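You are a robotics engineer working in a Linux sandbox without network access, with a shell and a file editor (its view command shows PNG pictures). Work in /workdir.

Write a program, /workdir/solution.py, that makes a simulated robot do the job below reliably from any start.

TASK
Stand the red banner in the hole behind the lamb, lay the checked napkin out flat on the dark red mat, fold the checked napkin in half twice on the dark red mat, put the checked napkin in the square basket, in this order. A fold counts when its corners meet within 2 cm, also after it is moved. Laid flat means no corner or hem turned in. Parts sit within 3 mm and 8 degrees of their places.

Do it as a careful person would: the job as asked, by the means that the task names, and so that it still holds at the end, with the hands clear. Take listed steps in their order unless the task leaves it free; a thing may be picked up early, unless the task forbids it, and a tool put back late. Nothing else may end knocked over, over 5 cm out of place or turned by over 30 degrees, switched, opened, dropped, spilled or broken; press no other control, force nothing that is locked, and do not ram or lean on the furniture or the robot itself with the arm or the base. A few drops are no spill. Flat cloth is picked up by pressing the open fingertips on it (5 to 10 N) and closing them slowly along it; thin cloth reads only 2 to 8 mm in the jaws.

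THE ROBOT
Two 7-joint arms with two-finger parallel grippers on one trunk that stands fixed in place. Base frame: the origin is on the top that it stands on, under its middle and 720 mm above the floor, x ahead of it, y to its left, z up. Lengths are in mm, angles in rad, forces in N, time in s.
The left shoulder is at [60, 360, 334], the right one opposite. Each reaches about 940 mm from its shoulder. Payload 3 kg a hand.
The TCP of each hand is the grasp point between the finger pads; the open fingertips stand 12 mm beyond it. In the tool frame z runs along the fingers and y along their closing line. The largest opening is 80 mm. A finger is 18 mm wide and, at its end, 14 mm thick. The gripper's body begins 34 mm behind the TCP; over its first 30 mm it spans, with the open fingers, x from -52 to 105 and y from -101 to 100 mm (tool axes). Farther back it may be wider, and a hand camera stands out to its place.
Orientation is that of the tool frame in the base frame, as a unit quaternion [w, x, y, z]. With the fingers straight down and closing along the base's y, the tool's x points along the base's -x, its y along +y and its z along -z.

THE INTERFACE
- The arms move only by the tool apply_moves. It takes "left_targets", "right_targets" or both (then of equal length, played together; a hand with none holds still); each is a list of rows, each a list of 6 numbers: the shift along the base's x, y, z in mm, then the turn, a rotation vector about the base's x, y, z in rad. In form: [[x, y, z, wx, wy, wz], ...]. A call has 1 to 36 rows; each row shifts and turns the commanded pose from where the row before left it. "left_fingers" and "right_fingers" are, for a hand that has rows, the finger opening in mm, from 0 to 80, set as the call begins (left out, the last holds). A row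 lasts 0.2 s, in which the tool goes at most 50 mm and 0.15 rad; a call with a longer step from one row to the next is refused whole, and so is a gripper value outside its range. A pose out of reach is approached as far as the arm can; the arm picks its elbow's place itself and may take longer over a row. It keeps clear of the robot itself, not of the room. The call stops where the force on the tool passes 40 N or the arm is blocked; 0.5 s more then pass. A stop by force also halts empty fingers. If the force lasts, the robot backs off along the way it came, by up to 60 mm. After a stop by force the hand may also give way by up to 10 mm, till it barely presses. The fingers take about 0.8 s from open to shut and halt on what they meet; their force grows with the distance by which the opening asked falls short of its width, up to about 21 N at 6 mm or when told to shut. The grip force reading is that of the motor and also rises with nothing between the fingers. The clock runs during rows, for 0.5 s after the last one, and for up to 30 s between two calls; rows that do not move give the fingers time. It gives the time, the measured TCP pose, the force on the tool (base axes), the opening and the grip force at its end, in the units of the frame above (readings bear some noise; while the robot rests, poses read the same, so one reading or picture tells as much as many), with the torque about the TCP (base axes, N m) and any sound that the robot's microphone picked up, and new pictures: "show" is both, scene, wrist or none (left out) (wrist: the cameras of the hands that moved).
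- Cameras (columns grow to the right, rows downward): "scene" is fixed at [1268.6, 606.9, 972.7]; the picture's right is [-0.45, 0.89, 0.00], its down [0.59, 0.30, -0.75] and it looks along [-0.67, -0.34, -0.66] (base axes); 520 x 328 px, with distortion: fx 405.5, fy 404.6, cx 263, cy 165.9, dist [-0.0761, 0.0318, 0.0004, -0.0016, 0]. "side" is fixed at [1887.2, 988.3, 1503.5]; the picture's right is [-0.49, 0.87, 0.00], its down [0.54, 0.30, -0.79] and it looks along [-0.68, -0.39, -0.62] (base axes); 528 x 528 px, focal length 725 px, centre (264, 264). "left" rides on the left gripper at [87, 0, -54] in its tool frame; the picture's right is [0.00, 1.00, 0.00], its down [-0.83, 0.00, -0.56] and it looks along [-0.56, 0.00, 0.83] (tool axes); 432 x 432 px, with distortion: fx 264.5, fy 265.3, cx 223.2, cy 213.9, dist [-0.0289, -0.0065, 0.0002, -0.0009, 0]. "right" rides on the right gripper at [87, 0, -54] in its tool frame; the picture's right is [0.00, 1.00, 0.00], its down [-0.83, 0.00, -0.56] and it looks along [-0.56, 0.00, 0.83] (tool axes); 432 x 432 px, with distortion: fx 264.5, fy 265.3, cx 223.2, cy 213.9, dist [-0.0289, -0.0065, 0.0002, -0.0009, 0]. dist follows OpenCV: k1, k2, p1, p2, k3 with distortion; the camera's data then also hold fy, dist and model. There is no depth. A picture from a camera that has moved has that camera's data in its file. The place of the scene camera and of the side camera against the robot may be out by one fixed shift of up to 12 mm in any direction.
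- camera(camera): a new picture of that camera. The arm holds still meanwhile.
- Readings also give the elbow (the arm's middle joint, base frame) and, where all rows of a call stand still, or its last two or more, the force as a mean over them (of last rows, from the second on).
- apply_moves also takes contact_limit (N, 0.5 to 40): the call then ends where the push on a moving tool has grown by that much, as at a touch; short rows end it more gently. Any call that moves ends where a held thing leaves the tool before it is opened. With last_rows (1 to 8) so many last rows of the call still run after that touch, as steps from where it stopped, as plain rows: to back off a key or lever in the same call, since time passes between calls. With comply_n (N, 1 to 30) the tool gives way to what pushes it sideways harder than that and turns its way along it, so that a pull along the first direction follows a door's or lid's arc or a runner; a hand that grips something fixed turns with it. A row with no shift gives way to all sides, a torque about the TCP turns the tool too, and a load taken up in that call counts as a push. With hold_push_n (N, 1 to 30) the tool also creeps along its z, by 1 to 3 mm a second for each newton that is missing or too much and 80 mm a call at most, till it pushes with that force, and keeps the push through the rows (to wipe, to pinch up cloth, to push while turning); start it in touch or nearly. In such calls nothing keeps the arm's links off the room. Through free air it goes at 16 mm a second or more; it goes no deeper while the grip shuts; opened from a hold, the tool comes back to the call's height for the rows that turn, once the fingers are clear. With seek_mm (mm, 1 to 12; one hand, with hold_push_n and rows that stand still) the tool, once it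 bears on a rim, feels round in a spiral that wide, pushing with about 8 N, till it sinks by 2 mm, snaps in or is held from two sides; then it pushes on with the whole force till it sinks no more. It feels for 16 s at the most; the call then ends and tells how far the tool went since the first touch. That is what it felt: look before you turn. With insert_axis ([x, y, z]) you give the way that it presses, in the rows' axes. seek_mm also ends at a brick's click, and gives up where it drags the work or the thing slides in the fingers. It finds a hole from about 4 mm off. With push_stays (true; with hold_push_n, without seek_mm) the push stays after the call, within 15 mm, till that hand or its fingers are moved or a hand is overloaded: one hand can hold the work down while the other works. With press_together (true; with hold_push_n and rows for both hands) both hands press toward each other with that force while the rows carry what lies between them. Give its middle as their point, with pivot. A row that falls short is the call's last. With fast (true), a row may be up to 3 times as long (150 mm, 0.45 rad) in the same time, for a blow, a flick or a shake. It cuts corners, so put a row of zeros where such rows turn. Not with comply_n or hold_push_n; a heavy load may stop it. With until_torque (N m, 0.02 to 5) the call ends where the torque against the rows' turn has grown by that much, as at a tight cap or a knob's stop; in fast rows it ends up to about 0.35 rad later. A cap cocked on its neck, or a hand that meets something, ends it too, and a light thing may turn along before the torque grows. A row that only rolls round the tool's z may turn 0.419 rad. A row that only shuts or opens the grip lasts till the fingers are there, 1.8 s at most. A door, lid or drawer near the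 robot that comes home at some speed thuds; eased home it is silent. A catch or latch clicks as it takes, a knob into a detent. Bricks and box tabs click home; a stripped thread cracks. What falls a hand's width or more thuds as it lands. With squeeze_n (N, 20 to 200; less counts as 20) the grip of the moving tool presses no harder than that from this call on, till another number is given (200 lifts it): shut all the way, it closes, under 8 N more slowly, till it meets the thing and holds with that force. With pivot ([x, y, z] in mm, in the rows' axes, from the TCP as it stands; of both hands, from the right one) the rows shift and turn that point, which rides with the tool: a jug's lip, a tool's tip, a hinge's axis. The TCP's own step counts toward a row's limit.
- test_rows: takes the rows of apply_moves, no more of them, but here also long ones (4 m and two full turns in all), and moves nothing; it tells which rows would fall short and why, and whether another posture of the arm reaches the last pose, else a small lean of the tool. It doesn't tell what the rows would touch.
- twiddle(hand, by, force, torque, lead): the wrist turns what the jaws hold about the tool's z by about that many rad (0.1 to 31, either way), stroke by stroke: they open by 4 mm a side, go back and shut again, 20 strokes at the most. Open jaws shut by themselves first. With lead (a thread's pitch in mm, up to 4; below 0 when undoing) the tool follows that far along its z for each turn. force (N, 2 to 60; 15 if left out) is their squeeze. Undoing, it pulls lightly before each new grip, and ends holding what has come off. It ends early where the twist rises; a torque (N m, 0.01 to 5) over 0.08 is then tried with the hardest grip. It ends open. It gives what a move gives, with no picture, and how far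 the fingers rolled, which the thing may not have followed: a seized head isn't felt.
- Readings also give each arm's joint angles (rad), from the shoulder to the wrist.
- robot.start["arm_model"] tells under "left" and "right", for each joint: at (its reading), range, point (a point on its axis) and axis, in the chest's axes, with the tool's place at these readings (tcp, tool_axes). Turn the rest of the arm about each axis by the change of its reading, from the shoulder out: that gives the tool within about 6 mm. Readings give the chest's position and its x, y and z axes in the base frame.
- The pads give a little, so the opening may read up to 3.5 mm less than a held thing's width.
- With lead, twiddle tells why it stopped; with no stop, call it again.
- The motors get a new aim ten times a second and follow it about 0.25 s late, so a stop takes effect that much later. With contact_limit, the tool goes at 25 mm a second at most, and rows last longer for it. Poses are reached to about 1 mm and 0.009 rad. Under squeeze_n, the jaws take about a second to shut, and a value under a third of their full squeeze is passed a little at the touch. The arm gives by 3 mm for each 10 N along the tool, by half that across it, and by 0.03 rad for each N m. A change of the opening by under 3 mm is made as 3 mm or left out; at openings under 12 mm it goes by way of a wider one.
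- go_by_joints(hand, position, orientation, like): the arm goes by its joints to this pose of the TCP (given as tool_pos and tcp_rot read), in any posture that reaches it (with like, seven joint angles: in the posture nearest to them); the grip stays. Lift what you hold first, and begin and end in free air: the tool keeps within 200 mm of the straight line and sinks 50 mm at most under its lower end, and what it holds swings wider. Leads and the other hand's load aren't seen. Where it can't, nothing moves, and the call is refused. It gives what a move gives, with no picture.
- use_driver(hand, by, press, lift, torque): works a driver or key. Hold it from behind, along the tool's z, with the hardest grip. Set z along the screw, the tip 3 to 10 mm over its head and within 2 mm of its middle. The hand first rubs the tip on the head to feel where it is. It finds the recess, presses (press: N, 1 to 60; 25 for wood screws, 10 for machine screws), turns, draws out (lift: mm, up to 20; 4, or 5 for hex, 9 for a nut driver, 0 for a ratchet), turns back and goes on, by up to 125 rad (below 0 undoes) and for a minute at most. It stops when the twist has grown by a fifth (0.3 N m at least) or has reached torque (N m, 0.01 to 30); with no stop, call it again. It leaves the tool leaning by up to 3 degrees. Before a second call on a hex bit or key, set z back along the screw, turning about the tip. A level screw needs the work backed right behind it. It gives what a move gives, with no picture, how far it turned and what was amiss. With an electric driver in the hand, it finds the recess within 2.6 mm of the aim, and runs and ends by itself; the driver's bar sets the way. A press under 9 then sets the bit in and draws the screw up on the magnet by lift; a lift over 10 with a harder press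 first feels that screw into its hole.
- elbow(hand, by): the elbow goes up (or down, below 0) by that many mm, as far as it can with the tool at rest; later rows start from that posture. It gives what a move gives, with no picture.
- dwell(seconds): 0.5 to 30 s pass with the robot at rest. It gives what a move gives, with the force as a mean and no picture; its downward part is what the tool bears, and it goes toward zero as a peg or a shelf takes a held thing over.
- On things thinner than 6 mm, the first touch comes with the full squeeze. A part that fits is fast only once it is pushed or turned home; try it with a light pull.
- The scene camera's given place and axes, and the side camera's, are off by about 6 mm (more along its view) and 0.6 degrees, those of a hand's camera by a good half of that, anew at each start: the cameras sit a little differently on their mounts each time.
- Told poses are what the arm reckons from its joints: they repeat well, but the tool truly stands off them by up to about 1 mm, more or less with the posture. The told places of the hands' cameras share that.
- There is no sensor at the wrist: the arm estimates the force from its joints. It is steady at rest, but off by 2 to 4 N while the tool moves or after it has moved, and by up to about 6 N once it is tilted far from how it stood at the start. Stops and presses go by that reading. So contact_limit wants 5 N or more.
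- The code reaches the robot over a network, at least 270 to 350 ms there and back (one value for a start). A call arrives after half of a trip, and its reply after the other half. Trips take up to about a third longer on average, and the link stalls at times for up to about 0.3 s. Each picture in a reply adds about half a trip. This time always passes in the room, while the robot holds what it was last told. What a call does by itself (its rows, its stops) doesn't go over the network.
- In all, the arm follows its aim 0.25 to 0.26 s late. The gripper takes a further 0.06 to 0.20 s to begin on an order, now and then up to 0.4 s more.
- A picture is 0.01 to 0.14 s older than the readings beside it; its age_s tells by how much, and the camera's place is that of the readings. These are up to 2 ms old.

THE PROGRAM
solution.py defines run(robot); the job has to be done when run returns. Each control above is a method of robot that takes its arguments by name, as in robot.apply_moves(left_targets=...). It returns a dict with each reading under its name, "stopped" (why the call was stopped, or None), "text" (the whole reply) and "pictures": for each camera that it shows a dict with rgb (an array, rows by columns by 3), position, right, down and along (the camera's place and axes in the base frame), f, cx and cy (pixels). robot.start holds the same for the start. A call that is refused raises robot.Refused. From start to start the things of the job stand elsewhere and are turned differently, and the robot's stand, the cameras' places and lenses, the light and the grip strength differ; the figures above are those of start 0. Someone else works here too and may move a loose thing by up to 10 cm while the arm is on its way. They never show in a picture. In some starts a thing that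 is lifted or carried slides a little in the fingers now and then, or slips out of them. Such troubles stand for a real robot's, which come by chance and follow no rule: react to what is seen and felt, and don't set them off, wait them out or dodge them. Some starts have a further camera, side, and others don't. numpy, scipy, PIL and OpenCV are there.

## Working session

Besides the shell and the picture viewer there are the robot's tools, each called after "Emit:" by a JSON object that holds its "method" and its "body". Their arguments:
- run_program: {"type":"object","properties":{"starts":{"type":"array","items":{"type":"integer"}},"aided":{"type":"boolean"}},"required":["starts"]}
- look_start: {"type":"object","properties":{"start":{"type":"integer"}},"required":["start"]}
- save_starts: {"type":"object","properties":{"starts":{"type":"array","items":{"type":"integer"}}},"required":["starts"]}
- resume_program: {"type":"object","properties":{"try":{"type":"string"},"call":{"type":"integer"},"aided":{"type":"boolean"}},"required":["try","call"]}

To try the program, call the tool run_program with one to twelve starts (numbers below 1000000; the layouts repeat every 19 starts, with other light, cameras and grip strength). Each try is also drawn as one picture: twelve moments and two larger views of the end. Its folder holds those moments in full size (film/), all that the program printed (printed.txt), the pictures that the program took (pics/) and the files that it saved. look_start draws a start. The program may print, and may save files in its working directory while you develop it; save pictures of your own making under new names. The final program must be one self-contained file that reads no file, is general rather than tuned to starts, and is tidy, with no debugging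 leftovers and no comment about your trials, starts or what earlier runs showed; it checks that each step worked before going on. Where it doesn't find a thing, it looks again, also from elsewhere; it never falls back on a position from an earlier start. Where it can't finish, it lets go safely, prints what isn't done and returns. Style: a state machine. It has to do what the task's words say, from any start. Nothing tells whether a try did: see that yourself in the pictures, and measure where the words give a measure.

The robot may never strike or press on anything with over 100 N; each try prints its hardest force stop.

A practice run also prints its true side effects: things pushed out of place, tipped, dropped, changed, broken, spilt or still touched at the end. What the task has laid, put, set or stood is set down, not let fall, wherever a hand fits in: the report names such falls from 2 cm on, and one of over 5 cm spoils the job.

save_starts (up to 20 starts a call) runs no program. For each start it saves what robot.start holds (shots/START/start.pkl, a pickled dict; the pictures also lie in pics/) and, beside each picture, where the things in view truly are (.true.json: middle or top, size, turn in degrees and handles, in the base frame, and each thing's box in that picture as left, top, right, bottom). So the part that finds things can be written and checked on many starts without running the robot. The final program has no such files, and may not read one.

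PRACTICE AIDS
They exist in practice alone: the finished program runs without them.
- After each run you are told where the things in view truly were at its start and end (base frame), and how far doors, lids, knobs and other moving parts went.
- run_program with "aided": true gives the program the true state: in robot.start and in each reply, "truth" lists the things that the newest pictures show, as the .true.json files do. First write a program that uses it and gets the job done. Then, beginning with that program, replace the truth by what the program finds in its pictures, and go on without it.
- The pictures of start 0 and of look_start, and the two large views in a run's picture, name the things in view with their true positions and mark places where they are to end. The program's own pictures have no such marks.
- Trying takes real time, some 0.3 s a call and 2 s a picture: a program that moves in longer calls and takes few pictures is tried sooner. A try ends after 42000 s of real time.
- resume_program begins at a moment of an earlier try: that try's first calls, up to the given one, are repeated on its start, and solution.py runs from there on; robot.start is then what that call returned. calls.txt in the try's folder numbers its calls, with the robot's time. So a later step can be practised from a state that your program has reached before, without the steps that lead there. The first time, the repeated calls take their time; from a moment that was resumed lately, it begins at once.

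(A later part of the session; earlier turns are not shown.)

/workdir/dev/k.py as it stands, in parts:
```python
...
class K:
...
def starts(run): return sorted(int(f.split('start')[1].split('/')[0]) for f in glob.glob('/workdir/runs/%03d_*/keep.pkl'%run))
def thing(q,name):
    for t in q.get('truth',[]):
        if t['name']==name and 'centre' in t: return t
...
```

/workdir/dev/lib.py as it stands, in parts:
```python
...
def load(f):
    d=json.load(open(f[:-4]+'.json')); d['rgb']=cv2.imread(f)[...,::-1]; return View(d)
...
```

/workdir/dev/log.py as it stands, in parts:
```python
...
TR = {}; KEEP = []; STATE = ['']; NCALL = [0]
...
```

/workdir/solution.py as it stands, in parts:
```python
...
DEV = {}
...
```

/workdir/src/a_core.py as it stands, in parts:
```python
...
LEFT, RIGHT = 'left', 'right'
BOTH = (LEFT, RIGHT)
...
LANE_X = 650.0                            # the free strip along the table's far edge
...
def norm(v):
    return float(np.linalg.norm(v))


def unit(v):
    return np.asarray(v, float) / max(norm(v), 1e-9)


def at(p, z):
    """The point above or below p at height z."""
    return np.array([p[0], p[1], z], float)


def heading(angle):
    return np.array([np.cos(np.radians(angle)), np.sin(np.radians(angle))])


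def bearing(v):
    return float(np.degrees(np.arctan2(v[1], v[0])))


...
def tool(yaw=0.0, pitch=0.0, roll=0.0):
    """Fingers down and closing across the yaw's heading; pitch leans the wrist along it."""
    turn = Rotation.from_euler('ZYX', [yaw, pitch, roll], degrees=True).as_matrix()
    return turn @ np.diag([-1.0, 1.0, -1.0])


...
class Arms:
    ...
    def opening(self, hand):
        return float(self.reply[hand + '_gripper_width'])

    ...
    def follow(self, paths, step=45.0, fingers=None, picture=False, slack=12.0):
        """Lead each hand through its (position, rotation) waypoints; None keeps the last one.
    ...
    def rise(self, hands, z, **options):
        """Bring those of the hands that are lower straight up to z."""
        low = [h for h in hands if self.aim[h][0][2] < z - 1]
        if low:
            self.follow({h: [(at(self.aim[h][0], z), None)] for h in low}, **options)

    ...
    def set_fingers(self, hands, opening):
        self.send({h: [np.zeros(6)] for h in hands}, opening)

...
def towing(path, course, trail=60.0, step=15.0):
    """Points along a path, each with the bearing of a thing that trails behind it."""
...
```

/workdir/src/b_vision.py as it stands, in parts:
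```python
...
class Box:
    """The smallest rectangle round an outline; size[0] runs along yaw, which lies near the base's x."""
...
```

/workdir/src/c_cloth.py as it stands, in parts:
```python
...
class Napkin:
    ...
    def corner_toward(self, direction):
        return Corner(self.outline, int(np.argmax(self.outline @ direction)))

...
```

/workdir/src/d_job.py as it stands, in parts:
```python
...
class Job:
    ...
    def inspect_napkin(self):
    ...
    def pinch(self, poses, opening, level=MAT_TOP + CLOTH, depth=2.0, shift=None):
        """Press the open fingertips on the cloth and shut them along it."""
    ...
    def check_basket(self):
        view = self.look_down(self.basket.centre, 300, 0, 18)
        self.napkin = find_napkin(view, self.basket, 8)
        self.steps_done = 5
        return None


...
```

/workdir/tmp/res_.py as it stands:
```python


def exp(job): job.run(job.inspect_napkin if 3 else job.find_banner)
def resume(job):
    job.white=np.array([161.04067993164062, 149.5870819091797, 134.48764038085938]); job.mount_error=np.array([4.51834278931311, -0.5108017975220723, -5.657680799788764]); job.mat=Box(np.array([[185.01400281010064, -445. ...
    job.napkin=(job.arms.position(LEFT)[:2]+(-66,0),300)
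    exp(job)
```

```bash
cd /workdir; cat mk.sh dev/ws.sh dev/lg.sh dev/l2.sh; cat dev/res.py; cat dev/log.py; cat dev/x16.py; dev/ws.sh 70; ls runs/070_start5001 runs/070_start5001/pics
```

```text
#!/bin/sh
# mk.sh 'DEV dict' [extra files]
cd /workdir; D="$1"; shift; { cat src/[a-z]_*.py; for f in "$@"; do cat $f; done; echo; echo "DEV = $D"; cat dev/log.py; } > solution.py; python3 -m py_compile solution.py
#!/bin/sh
for d in /workdir/runs/0$1_*; do /workdir/dev/lg.sh $(basename $d) 900 | sed -n '/== fold_once/,/== check/p' | grep -o "w[0-9]\.[0-9] .*\|== [fts]" | sed 's/| r.*w/,/; s/stopped.*/!/' | uniq | tr -d '\n '; echo; done
#!/bin/sh
# lg.sh RUN_startS [tail]
grep -v "dark red\|easter\|lamb\|square bas\|block" /workdir/runs/$1/log.txt | sed 's/d01,23,03,12,02,13=//; s/ corners.*//' | cut -c1-150 | tail -${2:-40}
#!/bin/sh
/workdir/dev/lg.sh $1 2000 | grep -B1 "nap \|stopped\|seen" | grep -v "^--" | sed 's/F\[[^]]*\] //g; s/\.[0-9]\([],]\)/\1/g; s/ t[0-9]* / /; s/^ *//' | tr '\n' ' ' | sed 's/#/\n#/g' | tail -${2:-60}; echo
# res.py RUN START steps_done 'DEV extras' [files]: builds a solution that resumes with exp(job) (default: run from inspect_napkin)
import sys,pickle,subprocess,numpy as np
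run,start,done=map(int,sys.argv[1:4]); w,e,mat,_=pickle.load(open('/workdir/runs/%03d_start%d/keep.pkl'%(run,start),'rb'))
open('/workdir/tmp/res_.py','w').write(f'''

def exp(job): job.run(job.inspect_napkin if {done} else job.find_banner)
def resume(job):
    job.white=np.array({w.tolist()}); job.mount_error=np.array({e.tolist()}); job.mat=Box(np.array({mat.tolist()})); job.steps_done={done}
    job.napkin=(job.arms.position(LEFT)[:2]+(-66,0),300)
    exp(job)
''')
subprocess.run(['/workdir/mk.sh',"{'resume':resume,%s}"%sys.argv[4],'tmp/res_.py']+sys.argv[5:])


# ======== development only
import pickle, traceback, time
_F = open('log.txt', 'w')
def LOG(*a): print(*a, file=_F, flush=True)
TR = {}; KEEP = []; STATE = ['']; NCALL = [0]
def _nap():
    t = TR.get('checked napkin')
    if not t: return ''
    C = np.array(t['own_corners']); d = lambda i, j: norm(C[i] - C[j])
    if max(d(*k) for k in combinations(range(4),2))<90: return 'nap Q%d c1=%s top%d rel2,3,0 %s' % (max(d(*k) for k in combinations(range(4),2)), '%d,%d,%d' % tuple(C[1]), t['top_z'], ' '.join('(%d,%d,%d)' % tuple(C[i]-C[1]) for i in (2,3,0)))
    if max(d(0,3),d(1,2))<90: return 'nap H c0=%s c1=%s top%d 3-0 %s 2-1 %s' % ('%d,%d,%d' % tuple(C[0]), '%d,%d,%d' % tuple(C[1]), t['top_z'], '(%d,%d,%d)' % tuple(C[3]-C[0]), '(%d,%d,%d)' % tuple(C[2]-C[1]))
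    return 'nap %s top%d open%.2f d01,23,03,12,02,13=%s' % (' '.join('%d,%d,%d' % tuple(p) for p in C), t['top_z'], t['lies_open'], [round(d(*k)) for k in ((0,1),(2,3),(0,3),(1,2),(0,2),(1,3))])
def _short():
    t = TR.get('checked napkin')
    if not t: return ''
    C = np.array(t['own_corners']); D = sorted(round(norm(C[i] - C[j])) for i, j in combinations(range(4), 2))
    return '%.2f%s' % (t['lies_open'], '/%d' % D[-1] if D[-1] < 80 else '/%d,%d' % (D[0], D[1]) if D[1] < 60 else '')
_send = Arms.send
def send(self, rows, fingers=None, **o):
    if DEV.get('pics') and STATE[0] in DEV['pics']: o['show'] = 'both'
    before = self.reply
    try: _send(self, rows, fingers, **o)
    finally:
        Q = self.reply; NCALL[0] += 1
        LOG('  #%d t%.0f' % (NCALL[0], Q['t']), ' | '.join('%s %s F%s w%.1f' % (h[0], Q[h + '_tool_pos'], [round(f) for f in Q[h + '_wrist_force']], Q[h + '_gripper_width']) for h in rows), Q['stopped'] or '', *[l for l in Q['text'].split('\n') if 'sound' in l or 'short' in l])
        if Q is not before and Q.get('pictures'):
            for t in Q.get('truth') or []:
                if 'centre' in t and t['name'] in ('checked napkin', 'easter banner', 'plaster lamb', 'square basket', 'banner block', 'dark red mat'):
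                    old = TR.get(t['name']); TR[t['name']] = t
                    if t['name'] == 'checked napkin':
                        if not old or old['own_corners'] != t['own_corners']: LOG('     ', _nap())
                    elif not old or norm(np.subtract(old['centre'], t['centre'])) > 1.5: LOG('     ', t['name'], t['centre'], t['yaw'], t['tilt'], t['foot_top_z'])
            q = dict(Q); q['pictures'] = {k: v for k, v in Q['pictures'].items() if k == LEFT}; KEEP.append((NCALL[0], STATE[0], q))
Arms.send = send
_elbow = Arms.raise_elbow
def elbow(self, h):
    b = self.reply; _elbow(self, h)
    if b is not self.reply: NCALL[0] += 1; LOG('  #%d elbow' % NCALL[0], h, b[h + '_joint angles'][2], self.reply[h + '_joint angles'][2], self.reply[h + '_tool_pos'])
Arms.raise_elbow = elbow
class Stop(BaseException): pass
TRACE = []
def _wrap(name):
    f = getattr(Job, name)
    def g(self):
        if name in DEV.get('stop', ()) and self.visits[name] >= DEV['stop'][name]: raise Stop
        STATE[0] = name; LOG('==', name, 'after call', NCALL[0])
        pickle.dump({k: v for k, v in vars(self).items() if k in ('white', 'mount_error', 'hole', 'ball', 'steps_done')} | {'mat': self.mat and self.mat.corners()}, open('state.pkl', 'wb'))
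        try: return f(self)
        finally:
            if name in ('inspect_napkin', 'check_basket') and isinstance(self.napkin, Napkin):
                n = self.napkin; LOG('   seen share %.3f' % n.share, 'box', n.box.size.round(), 'sides', [(round(s.length), round(s.bend), round(s.first.angle)) for s in n.sides()], 'corners', [s.first.point.round().tolist() for s in n.sides()])
                TRACE.append('[%s]' % _short())
            elif name not in ('survey','take_banner','check_banner'): TRACE.append(name[:4])
    g.__name__ = name; setattr(Job, name, g)
for _n in [n for n in vars(Job) if n.split('_')[0] in ('survey', 'find', 'take', 'plant', 'inspect', 'fetch', 'spread', 'fold', 'tow', 'raise', 'shake') or n in ('check_banner', 'check_basket')]: _wrap(_n)
def run(robot):
    job = Job(robot); t0 = time.time()
    try:
        if 'resume' in DEV: DEV['resume'](job)
        else: job.run()
    except Stop: pass
    except Exception: print(traceback.format_exc()[-900:])
    print(*TRACE, 't=%.0f' % job.arms.reply['t'], 'real %.0f' % (time.time() - t0))
    pickle.dump((job.white, job.mount_error, job.mat and job.mat.corners(), KEEP), open('keep.pkl', 'wb'))

def rel(yaw):
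    C=np.array(TR['checked napkin']['own_corners']); A=np.array([heading(yaw),heading(yaw+90)])
    return 'Q%d'%max(norm(C[i]-C[j]) for i,j in combinations(range(4),2))+''.join('(%d,%d)'%tuple(A@(C[i]-C[1])[:2]) for i in (2,3,0))
def exp(job):
    self=job; arms=job.arms; job.inspect_napkin(); STATE[0]='x'; G=DEV.get
    self.basket=Box(np.array([[251,303],[471,303],[471,523],[251,523.]])+(0,G('by',0)))
    def say(tag,yaw): print(tag,rel(yaw),'w%.1f'%arms.opening(LEFT),end=' | ')
    w,bite,off=G('w',48),G('bite',32),G('off',20)
    place, along = self.napkin.side(0).middle_grip(bite-w/2); inward = left_of(along); y0=bearing(-inward); say('start',y0)
    self.pinch({LEFT: (place + off * along, tool(bearing(along) - 180,0,G('roll',0)))}, w, level=G('level',9), depth=G('depth',0.5), shift=at(w/2 * inward, 0))
    DEV['pics']=['x']
    arms.rise([LEFT], 26, step=4); say('pinch',y0)
    start = arms.aim[LEFT][0][:2]
    def beside(ahead, aside=0): return self.basket.centre + (ahead, aside - off) @ self.basket.axes
    lane = [start, start + (40, 5), (LANE_X - 20, start[1] + 50), (LANE_X, start[1] + 120),
            (LANE_X, beside(290)[1]), (LANE_X - 20, beside(290, 50)[1]), beside(235, 55), beside(200, 20)]
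    arms.follow({LEFT: [(at(p, 26), tool(course - 90)) for p, course in towing(lane, bearing(-inward))]}, step=16); say('lane',200)
    entry = G('entry',((144, 88, 0), (90, 88, 0), (50, 75, 0), (15, 58, 5), (-15, 45, 10), (-45+bite-32, 34, 14)))
    for part in entry[:2],entry[2:4],entry[4:]:
        arms.follow({LEFT: [(at(beside(ahead), z), tool(self.basket.yaw + 90, 0, roll)) for ahead, z, roll in part]}, step=G('step',10)); say('e',180)
    arms.set_fingers([LEFT], 24)
    arms.go(LEFT, at(beside(entry[-1][0]-5), 90), tool(self.basket.yaw + 90, 0, 20), step=15)
    job.check_basket(); say('end',180); t=TR['checked napkin']; print(t['top_z'],t['lies_open'])
==fw2.0,2.0==fw2.0,3.9w2.0,1.7w2.0,2.0==sw2.5,5.9w2.2,2.0w2.5,2.0righthandoutofreach,approachedasfarasthearm==sw2.2,3.1w2.2,3.1lefthandoutofreach,approachedasfarasthearm
==fw2.0,2.4==fw2.0,1.7w2.4,1.7==tw3.1w2.7
==fw4.9,2.4w2.2,2.4==fw3.0,1.9w2.7,1.9w3.0,1.9==tw3.5w3.2
==fw1.9,1.9==fw2.8,1.9==tw3.1w2.8
==fw2.2,2.5w2.2,2.2==fw4.7,2.5w2.2,1.9==tw2.2
==fw2.2,2.2w2.2,1.9==fw2.4,7.3w2.4,1.9w2.7,3.0==tw9.7w3.0w2.7
==fw2.5,2.5==fw2.2,2.2w2.2,1.8w2.5,2.2==tw2.9
==fw2.0,2.3==fw5.3,1.9w2.2,1.9w2.4,1.9==tw3.2w3.1
runs/070_start5001:
calls.txt
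film
film.png
keep.pkl
log.txt
pics
printed.txt
solution.py
state.pkl

runs/070_start5001/pics:
000_left.json
000_left.png
000_right.json
000_right.png
000_scene.json
000_scene.png
000_side.json
000_side.png
002_left.json
002_left.png
004_left.json
004_left.png
005_left.json
005_left.png
007_left.json
007_left.png
008_left.json
008_left.png
010_left.json
010_left.png
011_left.json
011_left.png
013_left.json
013_left.png
014_left.json
014_left.png
018_left.json
018_left.png
026_left.json
026_left.png
028_left.json
028_left.png
029_left.json
029_left.png
031_left.json
031_left.png
044_left.json
044_left.png
069_left.json
069_left.png
087_left.json
087_left.png
104_left.json
104_left.png
119_left.json
119_left.png
120_left.json
120_left.png
135_left.json
135_left.png
136_left.json
136_left.png
```

```bash
cd /workdir; dev/lg.sh 070_start5001 900 | sed -n '/== fold_once/,/== spread/p' | cut -c1-170; cd runs/070_start5001/pics; python3 -c "
from PIL import Image
ims=[Image.open(f'{n}_left.png') for n in ('069','087','104','120')]
m=Image.new('RGB',(432*4,432))
for i,x in enumerate(ims): m.paste(x,(432*i,0))
m.save('/workdir/tmp/m.png')"
```

```text
== fold_once after call 49
  #50 t146 l [340.6, -55.8, 199.0] F[1, 2, 0] w43.1 
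  #51 t153 r [609.4, -48.1, 199.0] F[-1, -1, 0] w43.1 
  #52 t155 l [340.8, -56.6, 53.9] F[1, 1, 0] w43.1 | r [610.3, -49.2, 54.0] F[-2, 0, -1] w43.1 
  #53 t156 l [340.6, -56.1, 53.9] F[1, 1, -1] w43.1 | r [609.9, -49.2, 54.3] F[-3, 0, -1] w43.1 
  #54 t159 l [341.1, -56.0, 18.0] F[0, 2, 4] w42.8 | r [610.6, -46.5, 17.3] F[-3, 1, 2] w43.1 
  #55 t162 l [341.2, -55.7, 18.0] F[1, 2, 4] w2.0 | r [610.5, -46.3, 17.3] F[-3, 1, 2] w2.0 
  #56 t164 l [339.8, -55.4, 34.3] F[1, 1, -2] w2.0 | r [610.1, -46.1, 34.2] F[-1, 0, -1] w2.0 
  #57 t166 l [340.2, -55.3, 170.3] F[1, 0, -1] w2.0 | r [610.0, -46.3, 170.2] F[-2, 2, -1] w2.0 
  #58 t169 l [329.0, 48.6, 170.5] F[1, 0, -1] w2.0 | r [600.9, 49.5, 170.3] F[-3, 0, 0] w2.0 
  #59 t175 l [328.7, -131.0, 24.2] F[0, 0, 0] w2.0 | r [600.1, -130.6, 23.7] F[-1, 1, 0] w2.0 
  #60 t176 l [328.8, -130.9, 24.3] F[0, 0, 0] w49.6 | r [600.2, -130.5, 23.7] F[-1, 0, -1] w50.1 
  #61 t179 l [328.3, -130.6, 199.9] F[1, 0, -1] w49.6 | r [600.2, -130.7, 200.0] F[0, 0, -2] w50.1 
== inspect_napkin after call 61
  #62 t185 r [478.8, -479.4, 299.5] F[-2, 3, -3] w50.1 
  #63 t188 l [530.5, -50.4, 291.1] F[0, -1, 0] w79.5 
   seen share 0.498 box [311. 156.] sides [(151, 5, 88), (308, 5, 84), (149, 3, 87), (305, 4, 90)]
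== fold_again after call 63
  #64 t193 l [469.8, -6.7, 200.1] F[0, 1, 0] w45.6 
  #65 t197 r [467.2, -130.8, 198.9] F[-1, 2, -3] w45.9 
  #66 t199 l [469.6, -6.9, 55.8] F[0, 1, 0] w45.6 | r [466.9, -130.7, 53.5] F[-2, 1, -1] w45.9 
  #67 t200 l [469.5, -6.5, 55.6] F[1, 1, -1] w45.6 | r [467.0, -130.7, 54.0] F[-3, 0, -1] w45.9 
  #68 t203 l [470.7, -7.0, 19.1] F[-1, 2, 7] w45.6 | r [468.7, -131.8, 20.0] F[-4, 1, 4] w45.9 
  #69 t206 l [471.5, -7.0, 19.0] F[2, 0, 7] w2.0 | r [468.4, -131.5, 20.1] F[-5, 2, 6] w3.9 
  #70 t208 l [470.1, -6.7, 33.9] F[2, 0, -3] w2.0 | r [468.8, -132.5, 34.4] F[-2, 2, -2] w1.7 
  #71 t210 l [469.8, -6.4, 169.8] F[1, 0, -1] w2.0 | r [467.7, -132.3, 169.9] F[-2, 2, 1] w1.7 
  #72 t213 l [375.2, 12.7, 169.5] F[2, -2, 0] w2.0 | r [375.1, -114.5, 170.1] F[-1, 3, -2] w1.7 
  #73 t219 l [555.0, 12.6, 22.8] F[0, 0, 0] w2.0 | r [554.9, -114.6, 23.4] F[0, 1, 1] w2.0 
  #74 t220 l [555.9, 12.9, 22.9] F[0, 0, -1] w50.4 | r [555.0, -114.6, 23.7] F[0, 0, 0] w49.6 
  #75 t223 l [555.2, 13.1, 199.9] F[1, 0, -1] w50.4 | r [554.8, -114.6, 200.5] F[-2, 2, -1] w49.6 
== inspect_napkin after call 75
  #76 t227 r [479.4, -479.3, 300.3] F[-1, 0, -2] w49.6 
  #77 t231 l [546.7, -51.1, 211.1] F[1, 1, -1] w80.1 
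   seen share 0.309 box [165. 217.] sides [(139, 6, 132), (143, 4, 88), (219, 23, 99), (154, 14, 87)]
== spread_napkin after call 77
```

View /workdir/tmp/m.png

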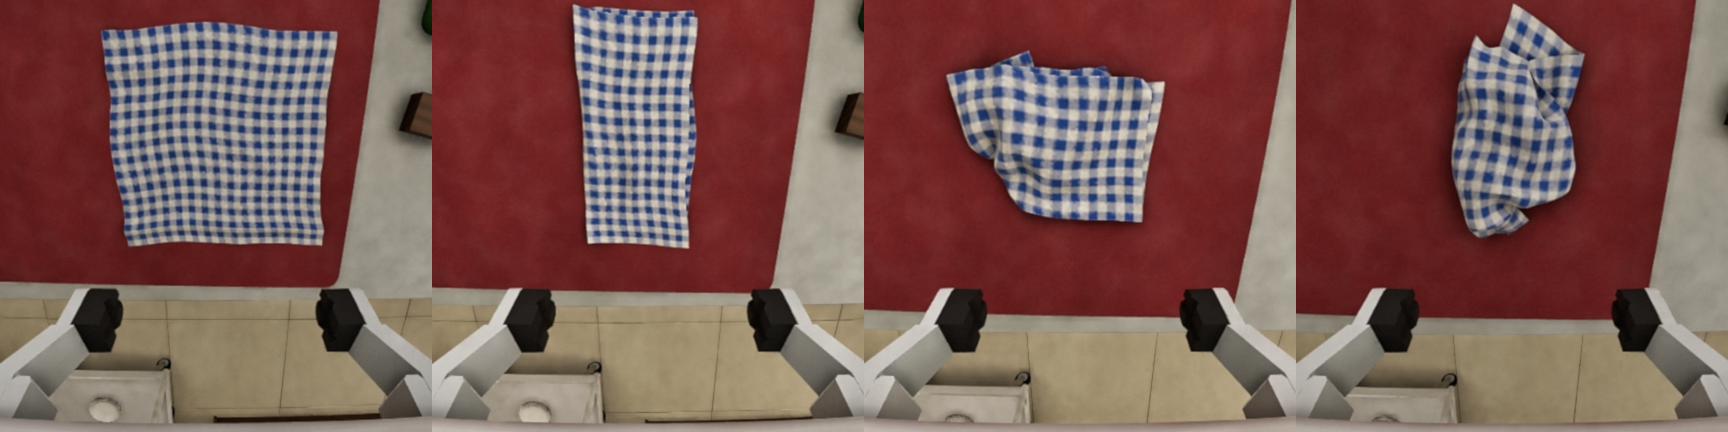

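```bash
cd /workdir; sed -n 68,78p runs/070_start5001/calls.txt | cut -c1-150; cat > dev/x17.py <<'E'

def exp(job):
    arms=job.arms; STATE[0]='x'
    arms.set_fingers(BOTH,0)
    arms.set_fingers(BOTH,50)
    for z in (40,70,120,200): arms.rise(BOTH,z,step=25)
E
python3 dev/res.py 70 5001 3 "'pics':['x']" dev/x17.py; cat dev/sc.py dev/rp.py
```

```text
68 203.2 s apply_moves
69 206.5 s apply_moves
70 207.9 s apply_moves
71 210.3 s apply_moves
72 213.0 s apply_moves
73 218.6 s apply_moves
74 220.2 s apply_moves
75 222.7 s apply_moves
76 226.7 s apply_moves
77 231.2 s apply_moves
78 235.8 s apply_moves
# sc.py FOLDER n,n,n [cams]: whole pictures
from k import *
ims=[]
for cam in (sys.argv+['scene,right'])[3].split(','):
  for n in sys.argv[2].split(','):
    im=cv2.imread('/workdir/runs/%s/pics/%03d_%s.png'%(sys.argv[1],int(n),cam))
    if im is None: im=np.zeros((300,300,3),np.uint8)
    elif cam=='scene': x=int((sys.argv+[0,110])[4]) if len(sys.argv)>4 else 110; im=im[70:220,x:x+150]
    im=cv2.resize(np.clip(im*1.25,0,255).astype(np.uint8),(300,300),interpolation=cv2.INTER_CUBIC); cv2.putText(im,n,(3,14),0,0.5,(0,255,255),1); ims.append(im)
sheet(ims,len(sys.argv[2].split(',')))
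# rp.py FOLDER first step : crops of the fingers' neighbourhood
from k import *
fs=sorted(glob.glob('/workdir/runs/%s/pics/*_right.png'%sys.argv[1])); ims=[];ims2=[]
for f in fs[int(sys.argv[2])::int(sys.argv[3])]:
    n=int(f.split('/')[-1][:3])
    for g,L in ((f,ims),(f.replace('right','left'),ims2)):
        im=cv2.imread(g)
        if im is None: continue
        im=np.clip(im[215:425,140:300]*1.5,0,255).astype(np.uint8)
        if L is ims: im=im[:,::-1].copy()
        cv2.putText(im,str(n),(3,14),0,0.5,(0,255,255),1); L.append(im)
sheet(ims+ims2,len(ims),float((sys.argv+[1])[4]))
```

Emit:
{"method": "resume_program", "body": {"try": "070_start5001", "call": 73, "aided": true}}

```text
start 5001: the program ran to its end; ended at 230 s after 6 calls; force stops 0; side effects: none; picture: runs/071_start5001/film.png
truly, at the start (base frame, mm): plaster lamb middle [275.0, 246.0, 40.0], turned 169.0 degrees; easter banner middle [432.0, 209.0, 73.0], turned -103.0 degrees; checked napkin middle [599.0, 322.0, 11.0], its own corners [[504.0, 440.0, 1.0], [507.0, 224.0, 1.0], [690.0, 192.0, 1.0], [683.0, 427.0, 1.0]], 48% lying open; dark red mat top [438.0, -153.0, 4.0], turned -91.0 degrees; square basket top [361.0, 413.0, 5.0], turned -90.0 degrees; square basket middle [361.0, 413.0, 15.0], turned -90.0 degrees; dark red mat middle [438.0, -153.0, 2.0], turned -91.0 degrees; banner block middle [438.0, 236.0, 12.0], turned -103.0 degrees; white egg middle [546.0, 742.0, 71.0], turned 0.0 degrees
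truly, at the end (base frame, mm): plaster lamb middle [275.0, 246.0, 40.0], turned 169.0 degrees; easter banner middle [341.0, 222.0, 71.0], turned -35.0 degrees; checked napkin middle [479.0, -80.0, 14.0], its own corners [[426.0, 28.0, 5.0], [425.0, 7.0, 5.0], [399.0, -106.0, 5.0], [442.0, -32.0, 5.0]], 32% lying open; dark red mat top [438.0, -153.0, 4.0], turned -91.0 degrees; square basket top [361.0, 413.0, 5.0], turned -90.0 degrees; dark red mat middle [438.0, -153.0, 2.0], turned -91.0 degrees; banner block middle [436.0, 235.0, 12.0], turned -102.0 degrees
t=229 real 28
```

```bash
cd /workdir; dev/l2.sh 071_start5001; ls runs/071_start5001/pics | grep right.png | tr '\n' ' '; cd dev; python3 sc.py 071_start5001 $(ls ../runs/071_start5001/pics | grep right.png | cut -c1-3 | tail -6 | tr '\n' ',' | sed 's/,$//') scene,right,left
```

```text
#1 l [555, 12, 22] w2.0 | r [555, -114, 23] w2.0  nap 425,26,5 425,6,5 399,-107,6 443,-33,5 top36 open0.31 [20, 86, 62, 116, 136, 43] 
#2 l [555, 12, 22] w50.4 | r [555, -114, 23] w49.6  nap 426,28,5 425,7,5 399,-106,5 442,-32,5 top39 open0.31 [21, 86, 62, 116, 137, 43] 
101_right.png 102_right.png 103_right.png 104_right.png 105_right.png 106_right.png 
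```

View /workdir/tmp/m.png

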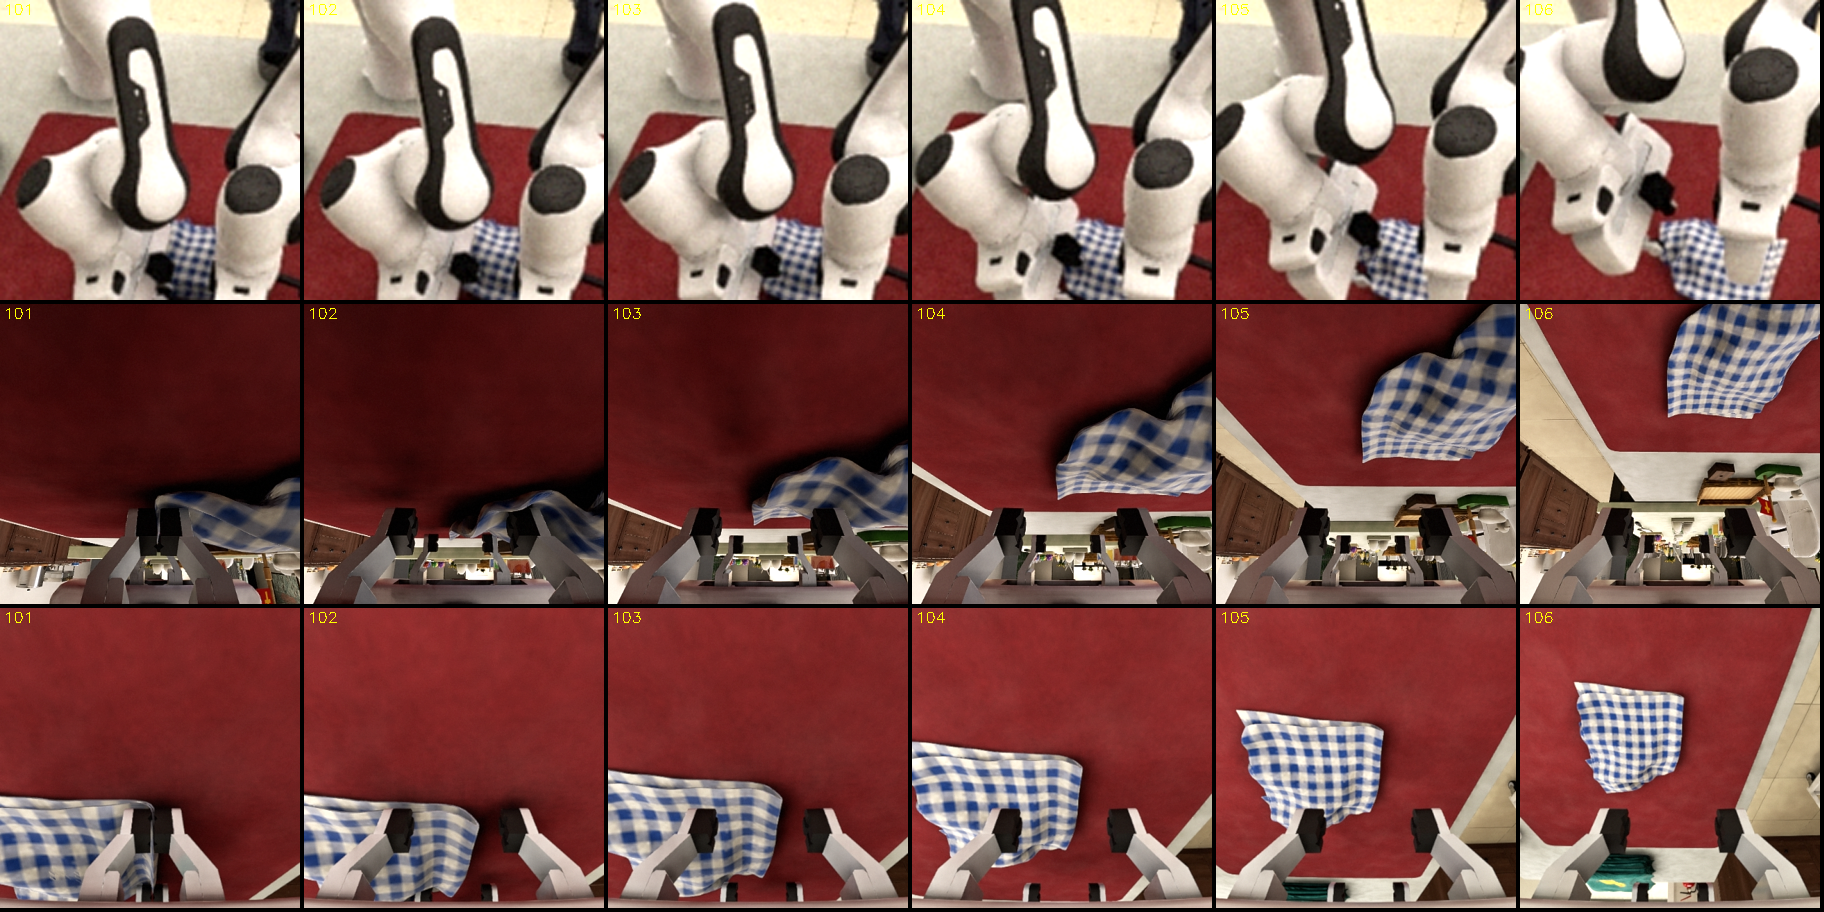

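```bash
cd /workdir; ls runs | cut -c1-3 | uniq -c | awk '$1>2{printf "%s:%s ",$2,$1}'; echo; cat dev/cs.py; for r in 38 45; do python3 dev/cs.py $r; done; nproc; free -g | head -2
```

```text
005:3 006:3 028:3 029:12 030:12 031:6 038:6 045:6 070:8 
# cs.py RUN: corner offsets at each stage
from k import *
for run in sys.argv[1:]:
  for s in starts(int(run)):
    k=K(int(run),s); out=[]; last=None
    for n,st,q in k.keep:
        t=thing(q,'checked napkin')
        if st not in ('inspect_napkin','check_basket') or not t or t['own_corners']==last: continue
        last=t['own_corners']; C=np.array(last); D=sorted(norm(C[i]-C[j]) for i,j in combinations(range(4),2))
        N=find_napkin(View(q,k.white,k.err),k.mat,5.3); sz='' if N is None else '%dx%d'%tuple(N.box.size)
        f=lambda v:'(%d,%d,%d)'%tuple(v)
        if D[-1]<70:
            sg=np.array([-1,-1,1]) if st=='check_basket' else 1
            out.append('Q%d %s '%(D[-1],sz)+''.join(f((C[i]-C[1])*sg) for i in (2,3,0)))
        elif D[1]<50: out.append('H %s '%sz+f(C[3]-C[0])+f(C[2]-C[1]))
        elif t['lies_open']>.9: out.append('F%.2f/%.3f'%(t['lies_open'],N.share))
    print(s,' | '.join(out))
114 F1.00/0.957 | H 304x154 (-10,-5,0)(-4,-2,-1) | Q14 153x155 (-1,5,-2)(4,10,-3)(7,12,-3) | Q25 161x156 (-14,1,-4)(-10,11,-4)(3,20,-4)
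115 F1.00/0.960 | H 293x154 (-9,-6,-1)(-7,-5,0) | Q31 162x155 (-11,-2,0)(20,-4,1)(17,2,0) | Q31 167x139 (-30,-7,-2)(1,-2,-1)(-2,4,-2)
116 F0.99/0.958 | H 291x153 (-9,-5,0)(-5,-4,-3) | Q15 158x158 (-2,-4,-2)(1,-2,-3)(9,7,-4) | Q16 154x149 (-8,-3,-7)(-8,2,-9)(-1,12,-9)
117 F1.00/0.949 | H 304x154 (-8,-6,-1)(-7,-5,0) | Q17 161x152 (-6,-4,0)(1,-1,-3)(10,2,-3) | Q26 160x152 (-11,-5,1)(-8,4,-4)(4,16,-4)
118 F1.00/0.960 | H 304x154 (-7,-7,-1)(-7,0,-12) | Q13 152x154 (-1,-5,-12)(0,-1,-12)(5,2,-12) | Q21 151x156 (-16,-1,-14)(-16,4,-14)(-9,13,-14)
120 F1.00/0.957 | H 298x154 (-8,-6,-1)(-5,-6,0) | Q18 157x158 (-3,-5,0)(5,1,-4)(10,7,-4) | Q23 147x158 (4,-1,-2)(2,14,-5)(3,22,-5)
119 F1.00/0.956 | H 293x157 (-8,-2,-1)(-4,4,-3) | Q52 149x163 (5,29,0)(7,18,0)(46,-4,1) | Q24 152x153 (-16,15,-6)(-22,8,-7)(-5,-7,-6)
121 F1.00/0.955 | H 302x157 (-7,-4,0)(-5,1,-1) | Q10 151x160 (1,-3,-1)(0,-4,-1)(7,4,-1) | Q20 158x146 (-18,-7,-2)(-19,-6,-3)(-9,3,-3)
122 F0.99/0.953 | H 293x157 (-7,-5,0)(-7,3,-6) | Q15 155x161 (-2,-1,-7)(4,9,-10)(5,10,-10) | Q21 149x157 (1,3,-5)(4,14,-7)(5,19,-8)
123 
124 F0.97/0.940 | F0.97/0.937 | F0.97/0.940
125 F1.00/0.959 | H 304x157 (-6,-5,-1)(-8,4,-9) | Q17 165x157 (1,8,-10)(6,12,-10)(13,6,-10) | Q11 157x151 (0,7,-9)(-2,5,-10)(3,-3,-10)
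2
               total        used        free      shared  buff/cache   available
Mem:               3           0           3           0           0           3
```

```bash
cd /workdir/dev; cat k.py; cat > fs.py <<'E'
from k import *
for run in sys.argv[1:]:
  for s in starts(int(run)):
    try: k=K(int(run),s)
    except Exception as e: continue
    last=None; out=[]
    for n,st,q in k.keep:
        t=thing(q,'checked napkin')
        if st not in ('inspect_napkin',) or not t or t['own_corners']==last: continue
        last=t['own_corners']; C=np.array(last); D=sorted(norm(C[i]-C[j]) for i,j in combinations(range(4),2))
        if t['lies_open']>.95:
            a=(C[1]-C[0]+C[2]-C[3])/2; b=(C[3]-C[0]+C[2]-C[1])/2
            out=['F 0>1 brg %.0f len %.0f %.0f shear %.1fmm'%(bearing(a),norm(a),norm(b),unit(a)@b)]
        elif D[1]<50 and D[-1]>200: out.append('H (%d,%d)(%d,%d)'%(*(C[3]-C[0])[:2],*(C[2]-C[1])[:2])); break
    if len(out)>1: print(run,s,*out)
E
python3 fs.py 31 38 45
```

```text
import pickle,glob,sys
for f in sorted(glob.glob('/workdir/src/[a-z]_*.py')): exec(open(f).read())
np.set_printoptions(precision=1,suppress=True,linewidth=200)
class K:
    def __init__(s,run,start):
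        s.white,s.err,mat,s.keep=pickle.load(open('/workdir/runs/%03d_start%d/keep.pkl'%(run,start),'rb')); s.mat=None if mat is None else Box(mat)
    def reps(s,state): return [q for n,st,q in s.keep if st==state and 'left' in q['pictures']]
    def views(s,state): return [View(q,s.white,s.err) for q in s.reps(state)]
    def call(s,c): return [View(q,s.white,s.err) for n,st,q in s.keep if n==c][0]
def starts(run): return sorted(int(f.split('start')[1].split('/')[0]) for f in glob.glob('/workdir/runs/%03d_*/keep.pkl'%run))
def thing(q,name):
    for t in q.get('truth',[]):
        if t['name']==name and 'centre' in t: return t
def hcat(ims):
    H=max(i.shape[0] for i in ims); return np.hstack([cv2.copyMakeBorder(i,0,H-i.shape[0],0,4,0) for i in ims])
def vcat(ims):
    W=max(i.shape[1] for i in ims); return np.vstack([cv2.copyMakeBorder(i,0,4,0,W-i.shape[1],0) for i in ims])
def u8(rgb,t=None):
    im=np.ascontiguousarray(np.clip(rgb*160,0,255).astype(np.uint8)[...,::-1])
    if t is not None: cv2.putText(im,str(t),(3,14),0,0.5,(0,255,255),1)
    return im
def sheet(ims,cols,k=1,out='/workdir/tmp/m.png'):
    im=vcat([hcat(ims[i:i+cols]) for i in range(0,len(ims),cols)]); cv2.imwrite(out,cv2.resize(im,None,fx=k,fy=k,interpolation=cv2.INTER_AREA if k<1 else cv2.INTER_CUBIC))
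31 112 F 0>1 brg -178 len 287 296 shear 8.7mm H (-9,-5)(-6,0)
31 113 F 0>1 brg -178 len 294 297 shear 10.1mm H (-10,-6)(-5,-2)
38 114 F 0>1 brg -178 len 295 298 shear 9.1mm H (-10,-5)(-4,-2)
38 115 F 0>1 brg -179 len 294 299 shear 7.1mm H (-9,-6)(-7,-5)
38 116 F 0>1 brg -178 len 293 298 shear 7.1mm H (-9,-5)(-5,-4)
38 117 F 0>1 brg -179 len 292 299 shear 7.2mm H (-8,-6)(-7,-5)
38 118 F 0>1 brg -179 len 291 298 shear 9.5mm H (-7,-7)(-7,0)
38 120 F 0>1 brg -179 len 293 301 shear 6.1mm H (-8,-6)(-5,-6)
45 119 F 0>1 brg -178 len 293 298 shear 8.7mm H (-8,-2)(-4,4)
45 121 F 0>1 brg -178 len 292 299 shear 8.3mm H (-7,-4)(-5,1)
45 122 F 0>1 brg -178 len 292 300 shear 9.8mm H (-7,-5)(-7,3)
45 125 F 0>1 brg -179 len 291 295 shear 6.1mm H (-6,-5)(-8,4)
```

```bash
cd /workdir; for d in runs/04[2-9]_* runs/05* runs/06*; do if grep -q "^start Q" $d/printed.txt 2>/dev/null; then echo "$(basename $d) $(grep -o "^DEV = .*" $d/solution.py | sed "s/DEV = {'resume':resume,//; s/'//g")"; head -1 $d/printed.txt | sed 's/start [^|]*|//'; fi; done
```

```text
062_start114 }
 pinch Q14(-3,-6)(0,-1)(4,5) w3.9 | lane Q13(-6,0)(-3,2)(3,7) w3.4 | e Q12(-1,-3)(-2,0)(0,9) w3.4 | e Q16(0,-1)(0,6)(3,14) w3.4 | e Q17(0,1)(1,9)(3,17) w3.4 | end Q17(0,1)(1,9)(3,17) w79.6 | 23.0 0.27
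063_start114 w:60,bite:44,level:6,depth:1}
 pinch Q13(0,-3)(2,1)(6,8) w3.6 | lane Q15(-3,0)(0,2)(9,7) w3.4 | e Q14(0,-3)(0,2)(2,11) w3.4 | e Q14(0,-1)(0,2)(5,12) w3.4 | e Q16(0,0)(0,4)(3,16) w3.4 | end Q16(1,0)(1,4)(4,16) w79.8 | 33.0 0.26
064_start114 w:46,bite:58,level:5.5,depth:1.5}
 pinch Q22(-19,-9)(-16,-4)(-10,7) w1.8 | lane Q85(-11,82)(2,85)(18,79) w1.8 | e Q90(-78,40)(-73,52)(-60,63) w1.8 | e Q91(-73,37)(-69,48)(-49,62) w1.8 | e Q85(-71,38)(-68,49)(-54,62) w1.8 | end Q85(-71,38)(-68,49)(-54,62) w80.1 | 50.0 0.28
065_start114 off:15,bite:32,level:6,depth:1}
 pinch Q61(18,15)(25,1)(30,14) w3.1 | lane Q60(24,0)(21,-16)(22,17) w3.1 | e Q123(33,25)(4,-56)(-8,53) w3.1 | e Q121(22,24)(-3,-56)(-83,32) w3.1 | e Q162(15,23)(-17,-67)(-145,16) w3.1 | end Q196(-11,16)(-68,-66)(-196,17) w79.3 | 42.0 0.27
066_start114 off:15,w:60,bite:44,level:6,depth:1,roll:-3}
 pinch Q37(9,0)(28,-9)(10,-5) w9.9 | lane Q65(15,-18)(33,-52)(33,-27) w9.6 | e Q117(49,-3)(59,-9)(5,35) w3.9 | e Q162(47,-7)(58,-12)(-90,-17) w3.9 | e Q172(57,5)(74,0)(-98,-17) w3.6 | end Q198(6,0)(-4,0)(-187,-36) w79.8 | 45.0 0.26
067_start114 off:50,entry:((150,58,0),(90,58,0),(50,56,0),(15,50,5),(-15,43,10),(-45,34,14))}
 pinch Q11(-7,-7)(-3,-4)(-2,1) w11.4 | lane Q32(-26,18)(-23,18)(-18,21) w3.4 | e Q33(-33,-1)(-30,0)(-32,6) w2.9 | e Q26(-13,0)(-11,0)(-12,5) w2.9 | e Q25(-25,-2)(-19,-2)(-22,-1) w2.9 | end Q26(-26,-3)(-20,-3)(-23,-2) w80.1 | 50.0 0.24
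068_start114 off:-15,entry:((150,62,0),(90,62,0),(50,58,0),(15,50,5),(-15,43,10),(-45,34,14))}
 pinch Q10(-7,-5)(-3,-1)(-2,3) w2.6 | lane Q15(-10,1)(-3,3)(4,6) w2.6 | e Q15(-10,-5)(-5,0)(-1,8) w2.6 | e Q21(-14,-3)(-8,2)(-1,13) w2.6 | e Q20(-11,-4)(-6,3)(0,13) w2.6 | end Q20(-9,-4)(-4,3)(1,13) w80.1 | 27.0 0.27
069_start114 off:10,bite:22,w:36,level:7,entry:((150,66,0),(90,66,0),(50,60,0),(15,50,5),(-15,43,10),(-55,34,14))}
 pinch Q10(-7,-6)(-3,-2)(-3,1) w0.8 | lane Q10(9,2)(4,0)(2,-2) w0.8 | e Q10(7,6)(3,2)(3,-1) w0.8 | e Q10(7,6)(3,2)(3,-1) w0.8 | e Q10(7,6)(3,2)(3,-1) w0.8 | end Q10(7,6)(3,2)(3,-1) w80.1 | 33.0 0.26
```

```bash
cd /workdir; ls dev; grep -l "corner_toward\|closed corner\|apex" dev/*.py; for f in dev/x1[0-5].py; do echo "--- $f"; head -c 500 $f; done | cut -c1-220 | head -60
```

```text
b2.py
base.py
cam.py
cs.py
e1.py
e10.py
e11.py
e12.py
e13.py
e14.py
e15.py
e16.py
e17.py
e18.py
e19.py
e2.py
e3.py
e4.py
e5.py
e6.py
e7.py
e8.py
e9.py
fs.py
fz.py
hv.py
k.py
kin.py
l2.sh
lg.sh
lib.py
log.py
mont.py
pp.py
res.py
rp.py
sc.py
sets.py
st.py
summ.py
t1.py
t2.py
t3.py
t4.py
t5.py
t6.py
t7.py
tw.py
ws.sh
x.py
x1.py
x10.py
x11.py
x12.py
x13.py
x14.py
x15.py
x16.py
x17.py
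x2.py
x3.py
x4.py
x5.py
x6.py
x7.py
x8.py
x9.py
dev/t7.py
dev/x8.py
--- dev/x10.py

def exp(job):
    arms=job.arms; STATE[0]='x'
    def trial(h,p,yaw,o={}):
        o=dict(o); step=o.pop('step',0.8); depth=o.pop('depth',2.5); pitch=o.pop('pitch',0); w=o.pop('w',47)
        R=tool(yaw,pitch)
        touch=MAT_TOP+CLOTH+0.3-min(R[2]@(x,0,12) for x in (-9,9))
        if h==RIGHT and arms.aim[LEFT][0][1]<250: arms.travel(LEFT,np.array([560,300,300.]),tool())
        if h==LEFT: job.rest_right_arm()
        if arms.aim[h][0][2]>100: arms.travel(h,at(p,100),R)
        with suppres--- dev/x11.py

def exp(job):
    arms=job.arms; STATE[0]='x'
    def trial(h,p,yaw,zs,w=47,**o):
        R=tool(yaw,0)
        if h==RIGHT and arms.aim[LEFT][0][1]<250: arms.travel(LEFT,np.array([560,300,300.]),tool())
        if h==LEFT: job.rest_right_arm()
        if arms.aim[h][0][2]>100: arms.travel(h,at(p,100),R)
        with suppress(Setback): arms.follow({h:[(at(p,40),R),(at(p,26),R),(at(p,21),None),(None,None),(None,None)]},step=[30,16,2.5,1,1],fingers=w)
        z0=21; out=[]
        for z in zs:
  --- dev/x12.py

def exp(job):
    arms=job.arms; STATE[0]='x'; DEV['pics']=['x']
    LOG(arms.reply['text'])
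    out=[]
    z0={h:arms.position(h)[2] for h in BOTH}
    for z,step in DEV['Z']:
        n=max(1,int(np.ceil(abs(z-z0[LEFT])/step)))
        try: arms.send({h:[[0,0,(z-z0[h])/n,0,0,0]]*n for h in BOTH},**DEV.get('o',{})); r=''
        except Setback as e: r='!'+str(e)[11:]
        z0={h:z for h in BOTH}
        print(z,*['%.1f/%.0f'%(arms.position(h)[2],arms.force(h)[2]) for h in BOTH],r,_nap()[:75])--- dev/x13.py

def exp(job):
    arms=job.arms; STATE[0]='x'; DEV['pics']=['x']
    arms.set_fingers(BOTH,50)
    for z in (30,60,200):
        arms.rise(BOTH,z)
        print(_nap()[:75])
--- dev/x14.py

def exp(job):
    arms=job.arms; STATE[0]='x'; rng=np.random.default_rng(1)
    P={h:(arms.position(h)[:2].copy(),tool(bearing(arms.rotation(h)[:,1])-90)) for h in BOTH}
    P[LEFT]=(np.array([540.4,234.0]),P[LEFT][1]); P[RIGHT]=(np.array([559.6,-39.2]),P[RIGHT][1])
    if DEV.get('elbow'):
        arms.reply=arms.robot.elbow(hand=LEFT,by=DEV['elbow']); print(arms.reply['left_joint angles'],arms.reply['left_elbow'],arms.reply['t'],arms.reply['text'].split('\n')[-1])
    ev=[]; down=[16,2.5,2.5]--- dev/x15.py

def exp(job):
    arms=job.arms; STATE[0]='x'; rng=np.random.default_rng(1); h=LEFT
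    yaw=bearing(arms.rotation(h)[:,1])-90
    res={}
    for rep in range(DEV['n']):
      for k,V in enumerate([DEV.get('B',{})|V for V in DEV['V']]):
        p=np.array(V.get('p',(540.4,234.0)))+rng.uniform(-2,2,2); R=tool(yaw+V.get('dyaw',0),V.get('pitch',0),V.get('roll',0))
```

```bash
cd /workdir; cat > dev/x18.py <<'E'

def rel(yaw):
    C=np.array(TR['checked napkin']['own_corners']); A=np.array([heading(yaw),heading(yaw+90)])
    return 'Q%d'%max(norm(C[i]-C[j]) for i,j in combinations(range(4),2))+''.join('(%d,%d)'%tuple(A@(C[i]-C[1])[:2]) for i in (2,3,0))
def exp(job):
    self=job; arms=job.arms; job.inspect_napkin(); STATE[0]='x'; G=DEV.get
    self.basket=Box(np.array([[251,303],[471,303],[471,523],[251,523.]])+(0,G('by',0)))
    def say(tag,yaw): print(tag,rel(yaw),'w%.1f'%arms.opening(LEFT),end=' | ')
    c=self.napkin.corner_toward(heading(self.napkin.box.yaw+G('c',-45))); out=-unit(c.ahead+c.behind); y0=bearing(out); say('start',y0)
    dy=G('dy',0)
    self.pinch({LEFT:(c.point-G('bite',20)*out,tool(y0+dy))},G('w',70),level=G('level',4),depth=G('depth',1))
    DEV['pics']=['x']
    arms.rise([LEFT], 26, step=4); say('pinch',y0)
    start = arms.aim[LEFT][0][:2]
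    def beside(ahead, aside=0): return self.basket.centre + (ahead, aside) @ self.basket.axes
    first=[start+(30,-15),start+(70,0),(LANE_X,start[1]+60)] if G('c',-45)==-45 else [start+(-10,30),start+(10,70),start+(70,85),(LANE_X-40,120),(LANE_X,170)]
    lane = [start, *first, (LANE_X, 430), (LANE_X - 20, 490), (600,520), (540,505)]
    P=list(towing(lane, y0, trail=80)); 
    arms.follow({LEFT: [(at(p, 26), tool(course+dy)) for p, course in P]}, step=16); say('lane',P[-1][1])
    entry = G('entry',((150, 70), (90, 70), (40, 62), (-10, 52), (-50, 44), (-72, 34)))
    for part in entry[:2],entry[2:4],entry[4:]:
        arms.follow({LEFT: [(at(self.basket.centre+ahead*heading(25), z), tool(205+dy)) for ahead, z in part]}, step=G('step',10)); say('e',205)
    arms.set_fingers([LEFT], 30)
    arms.rise([LEFT],90,step=15)
    job.check_basket(); say('end',205); t=TR['checked napkin']; print(t['top_z'],t['lies_open'])
E
cat dev/tw.py; python3 - <<'E'
import pickle
s=pickle.load(open('/workdir/shots/0/start.pkl','rb'))
print([j['range'] for j in s['arm_model']['left']['joints']] if 'joints' in s['arm_model']['left'] else s['arm_model']['left'].keys())
E
```

```text
# tw.py RUN...: left wrist pictures of the last calls
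from k import *
ims=[]
for r in sys.argv[1:]:
    fs=sorted(glob.glob('/workdir/runs/%03d_*/pics/*_left.png'%int(r)))
    for i in (-9,-6,-5,-4,-1):
        im=cv2.imread(fs[i]); im=im[110:432,55:377] if i<-1 else im[40:300,90:350]
        ims.append(cv2.resize(np.clip(im*1.2,0,255).astype(np.uint8),(240,240),interpolation=cv2.INTER_AREA))
sheet(ims,5)
dict_keys(['at', 'range', 'point', 'axis', 'slides', 'tcp', 'tool_axes'])
```

```bash
cd /workdir; python3 dev/res.py 38 114 4 "'dy':-180" dev/x18.py
```

```text
(no output)
```

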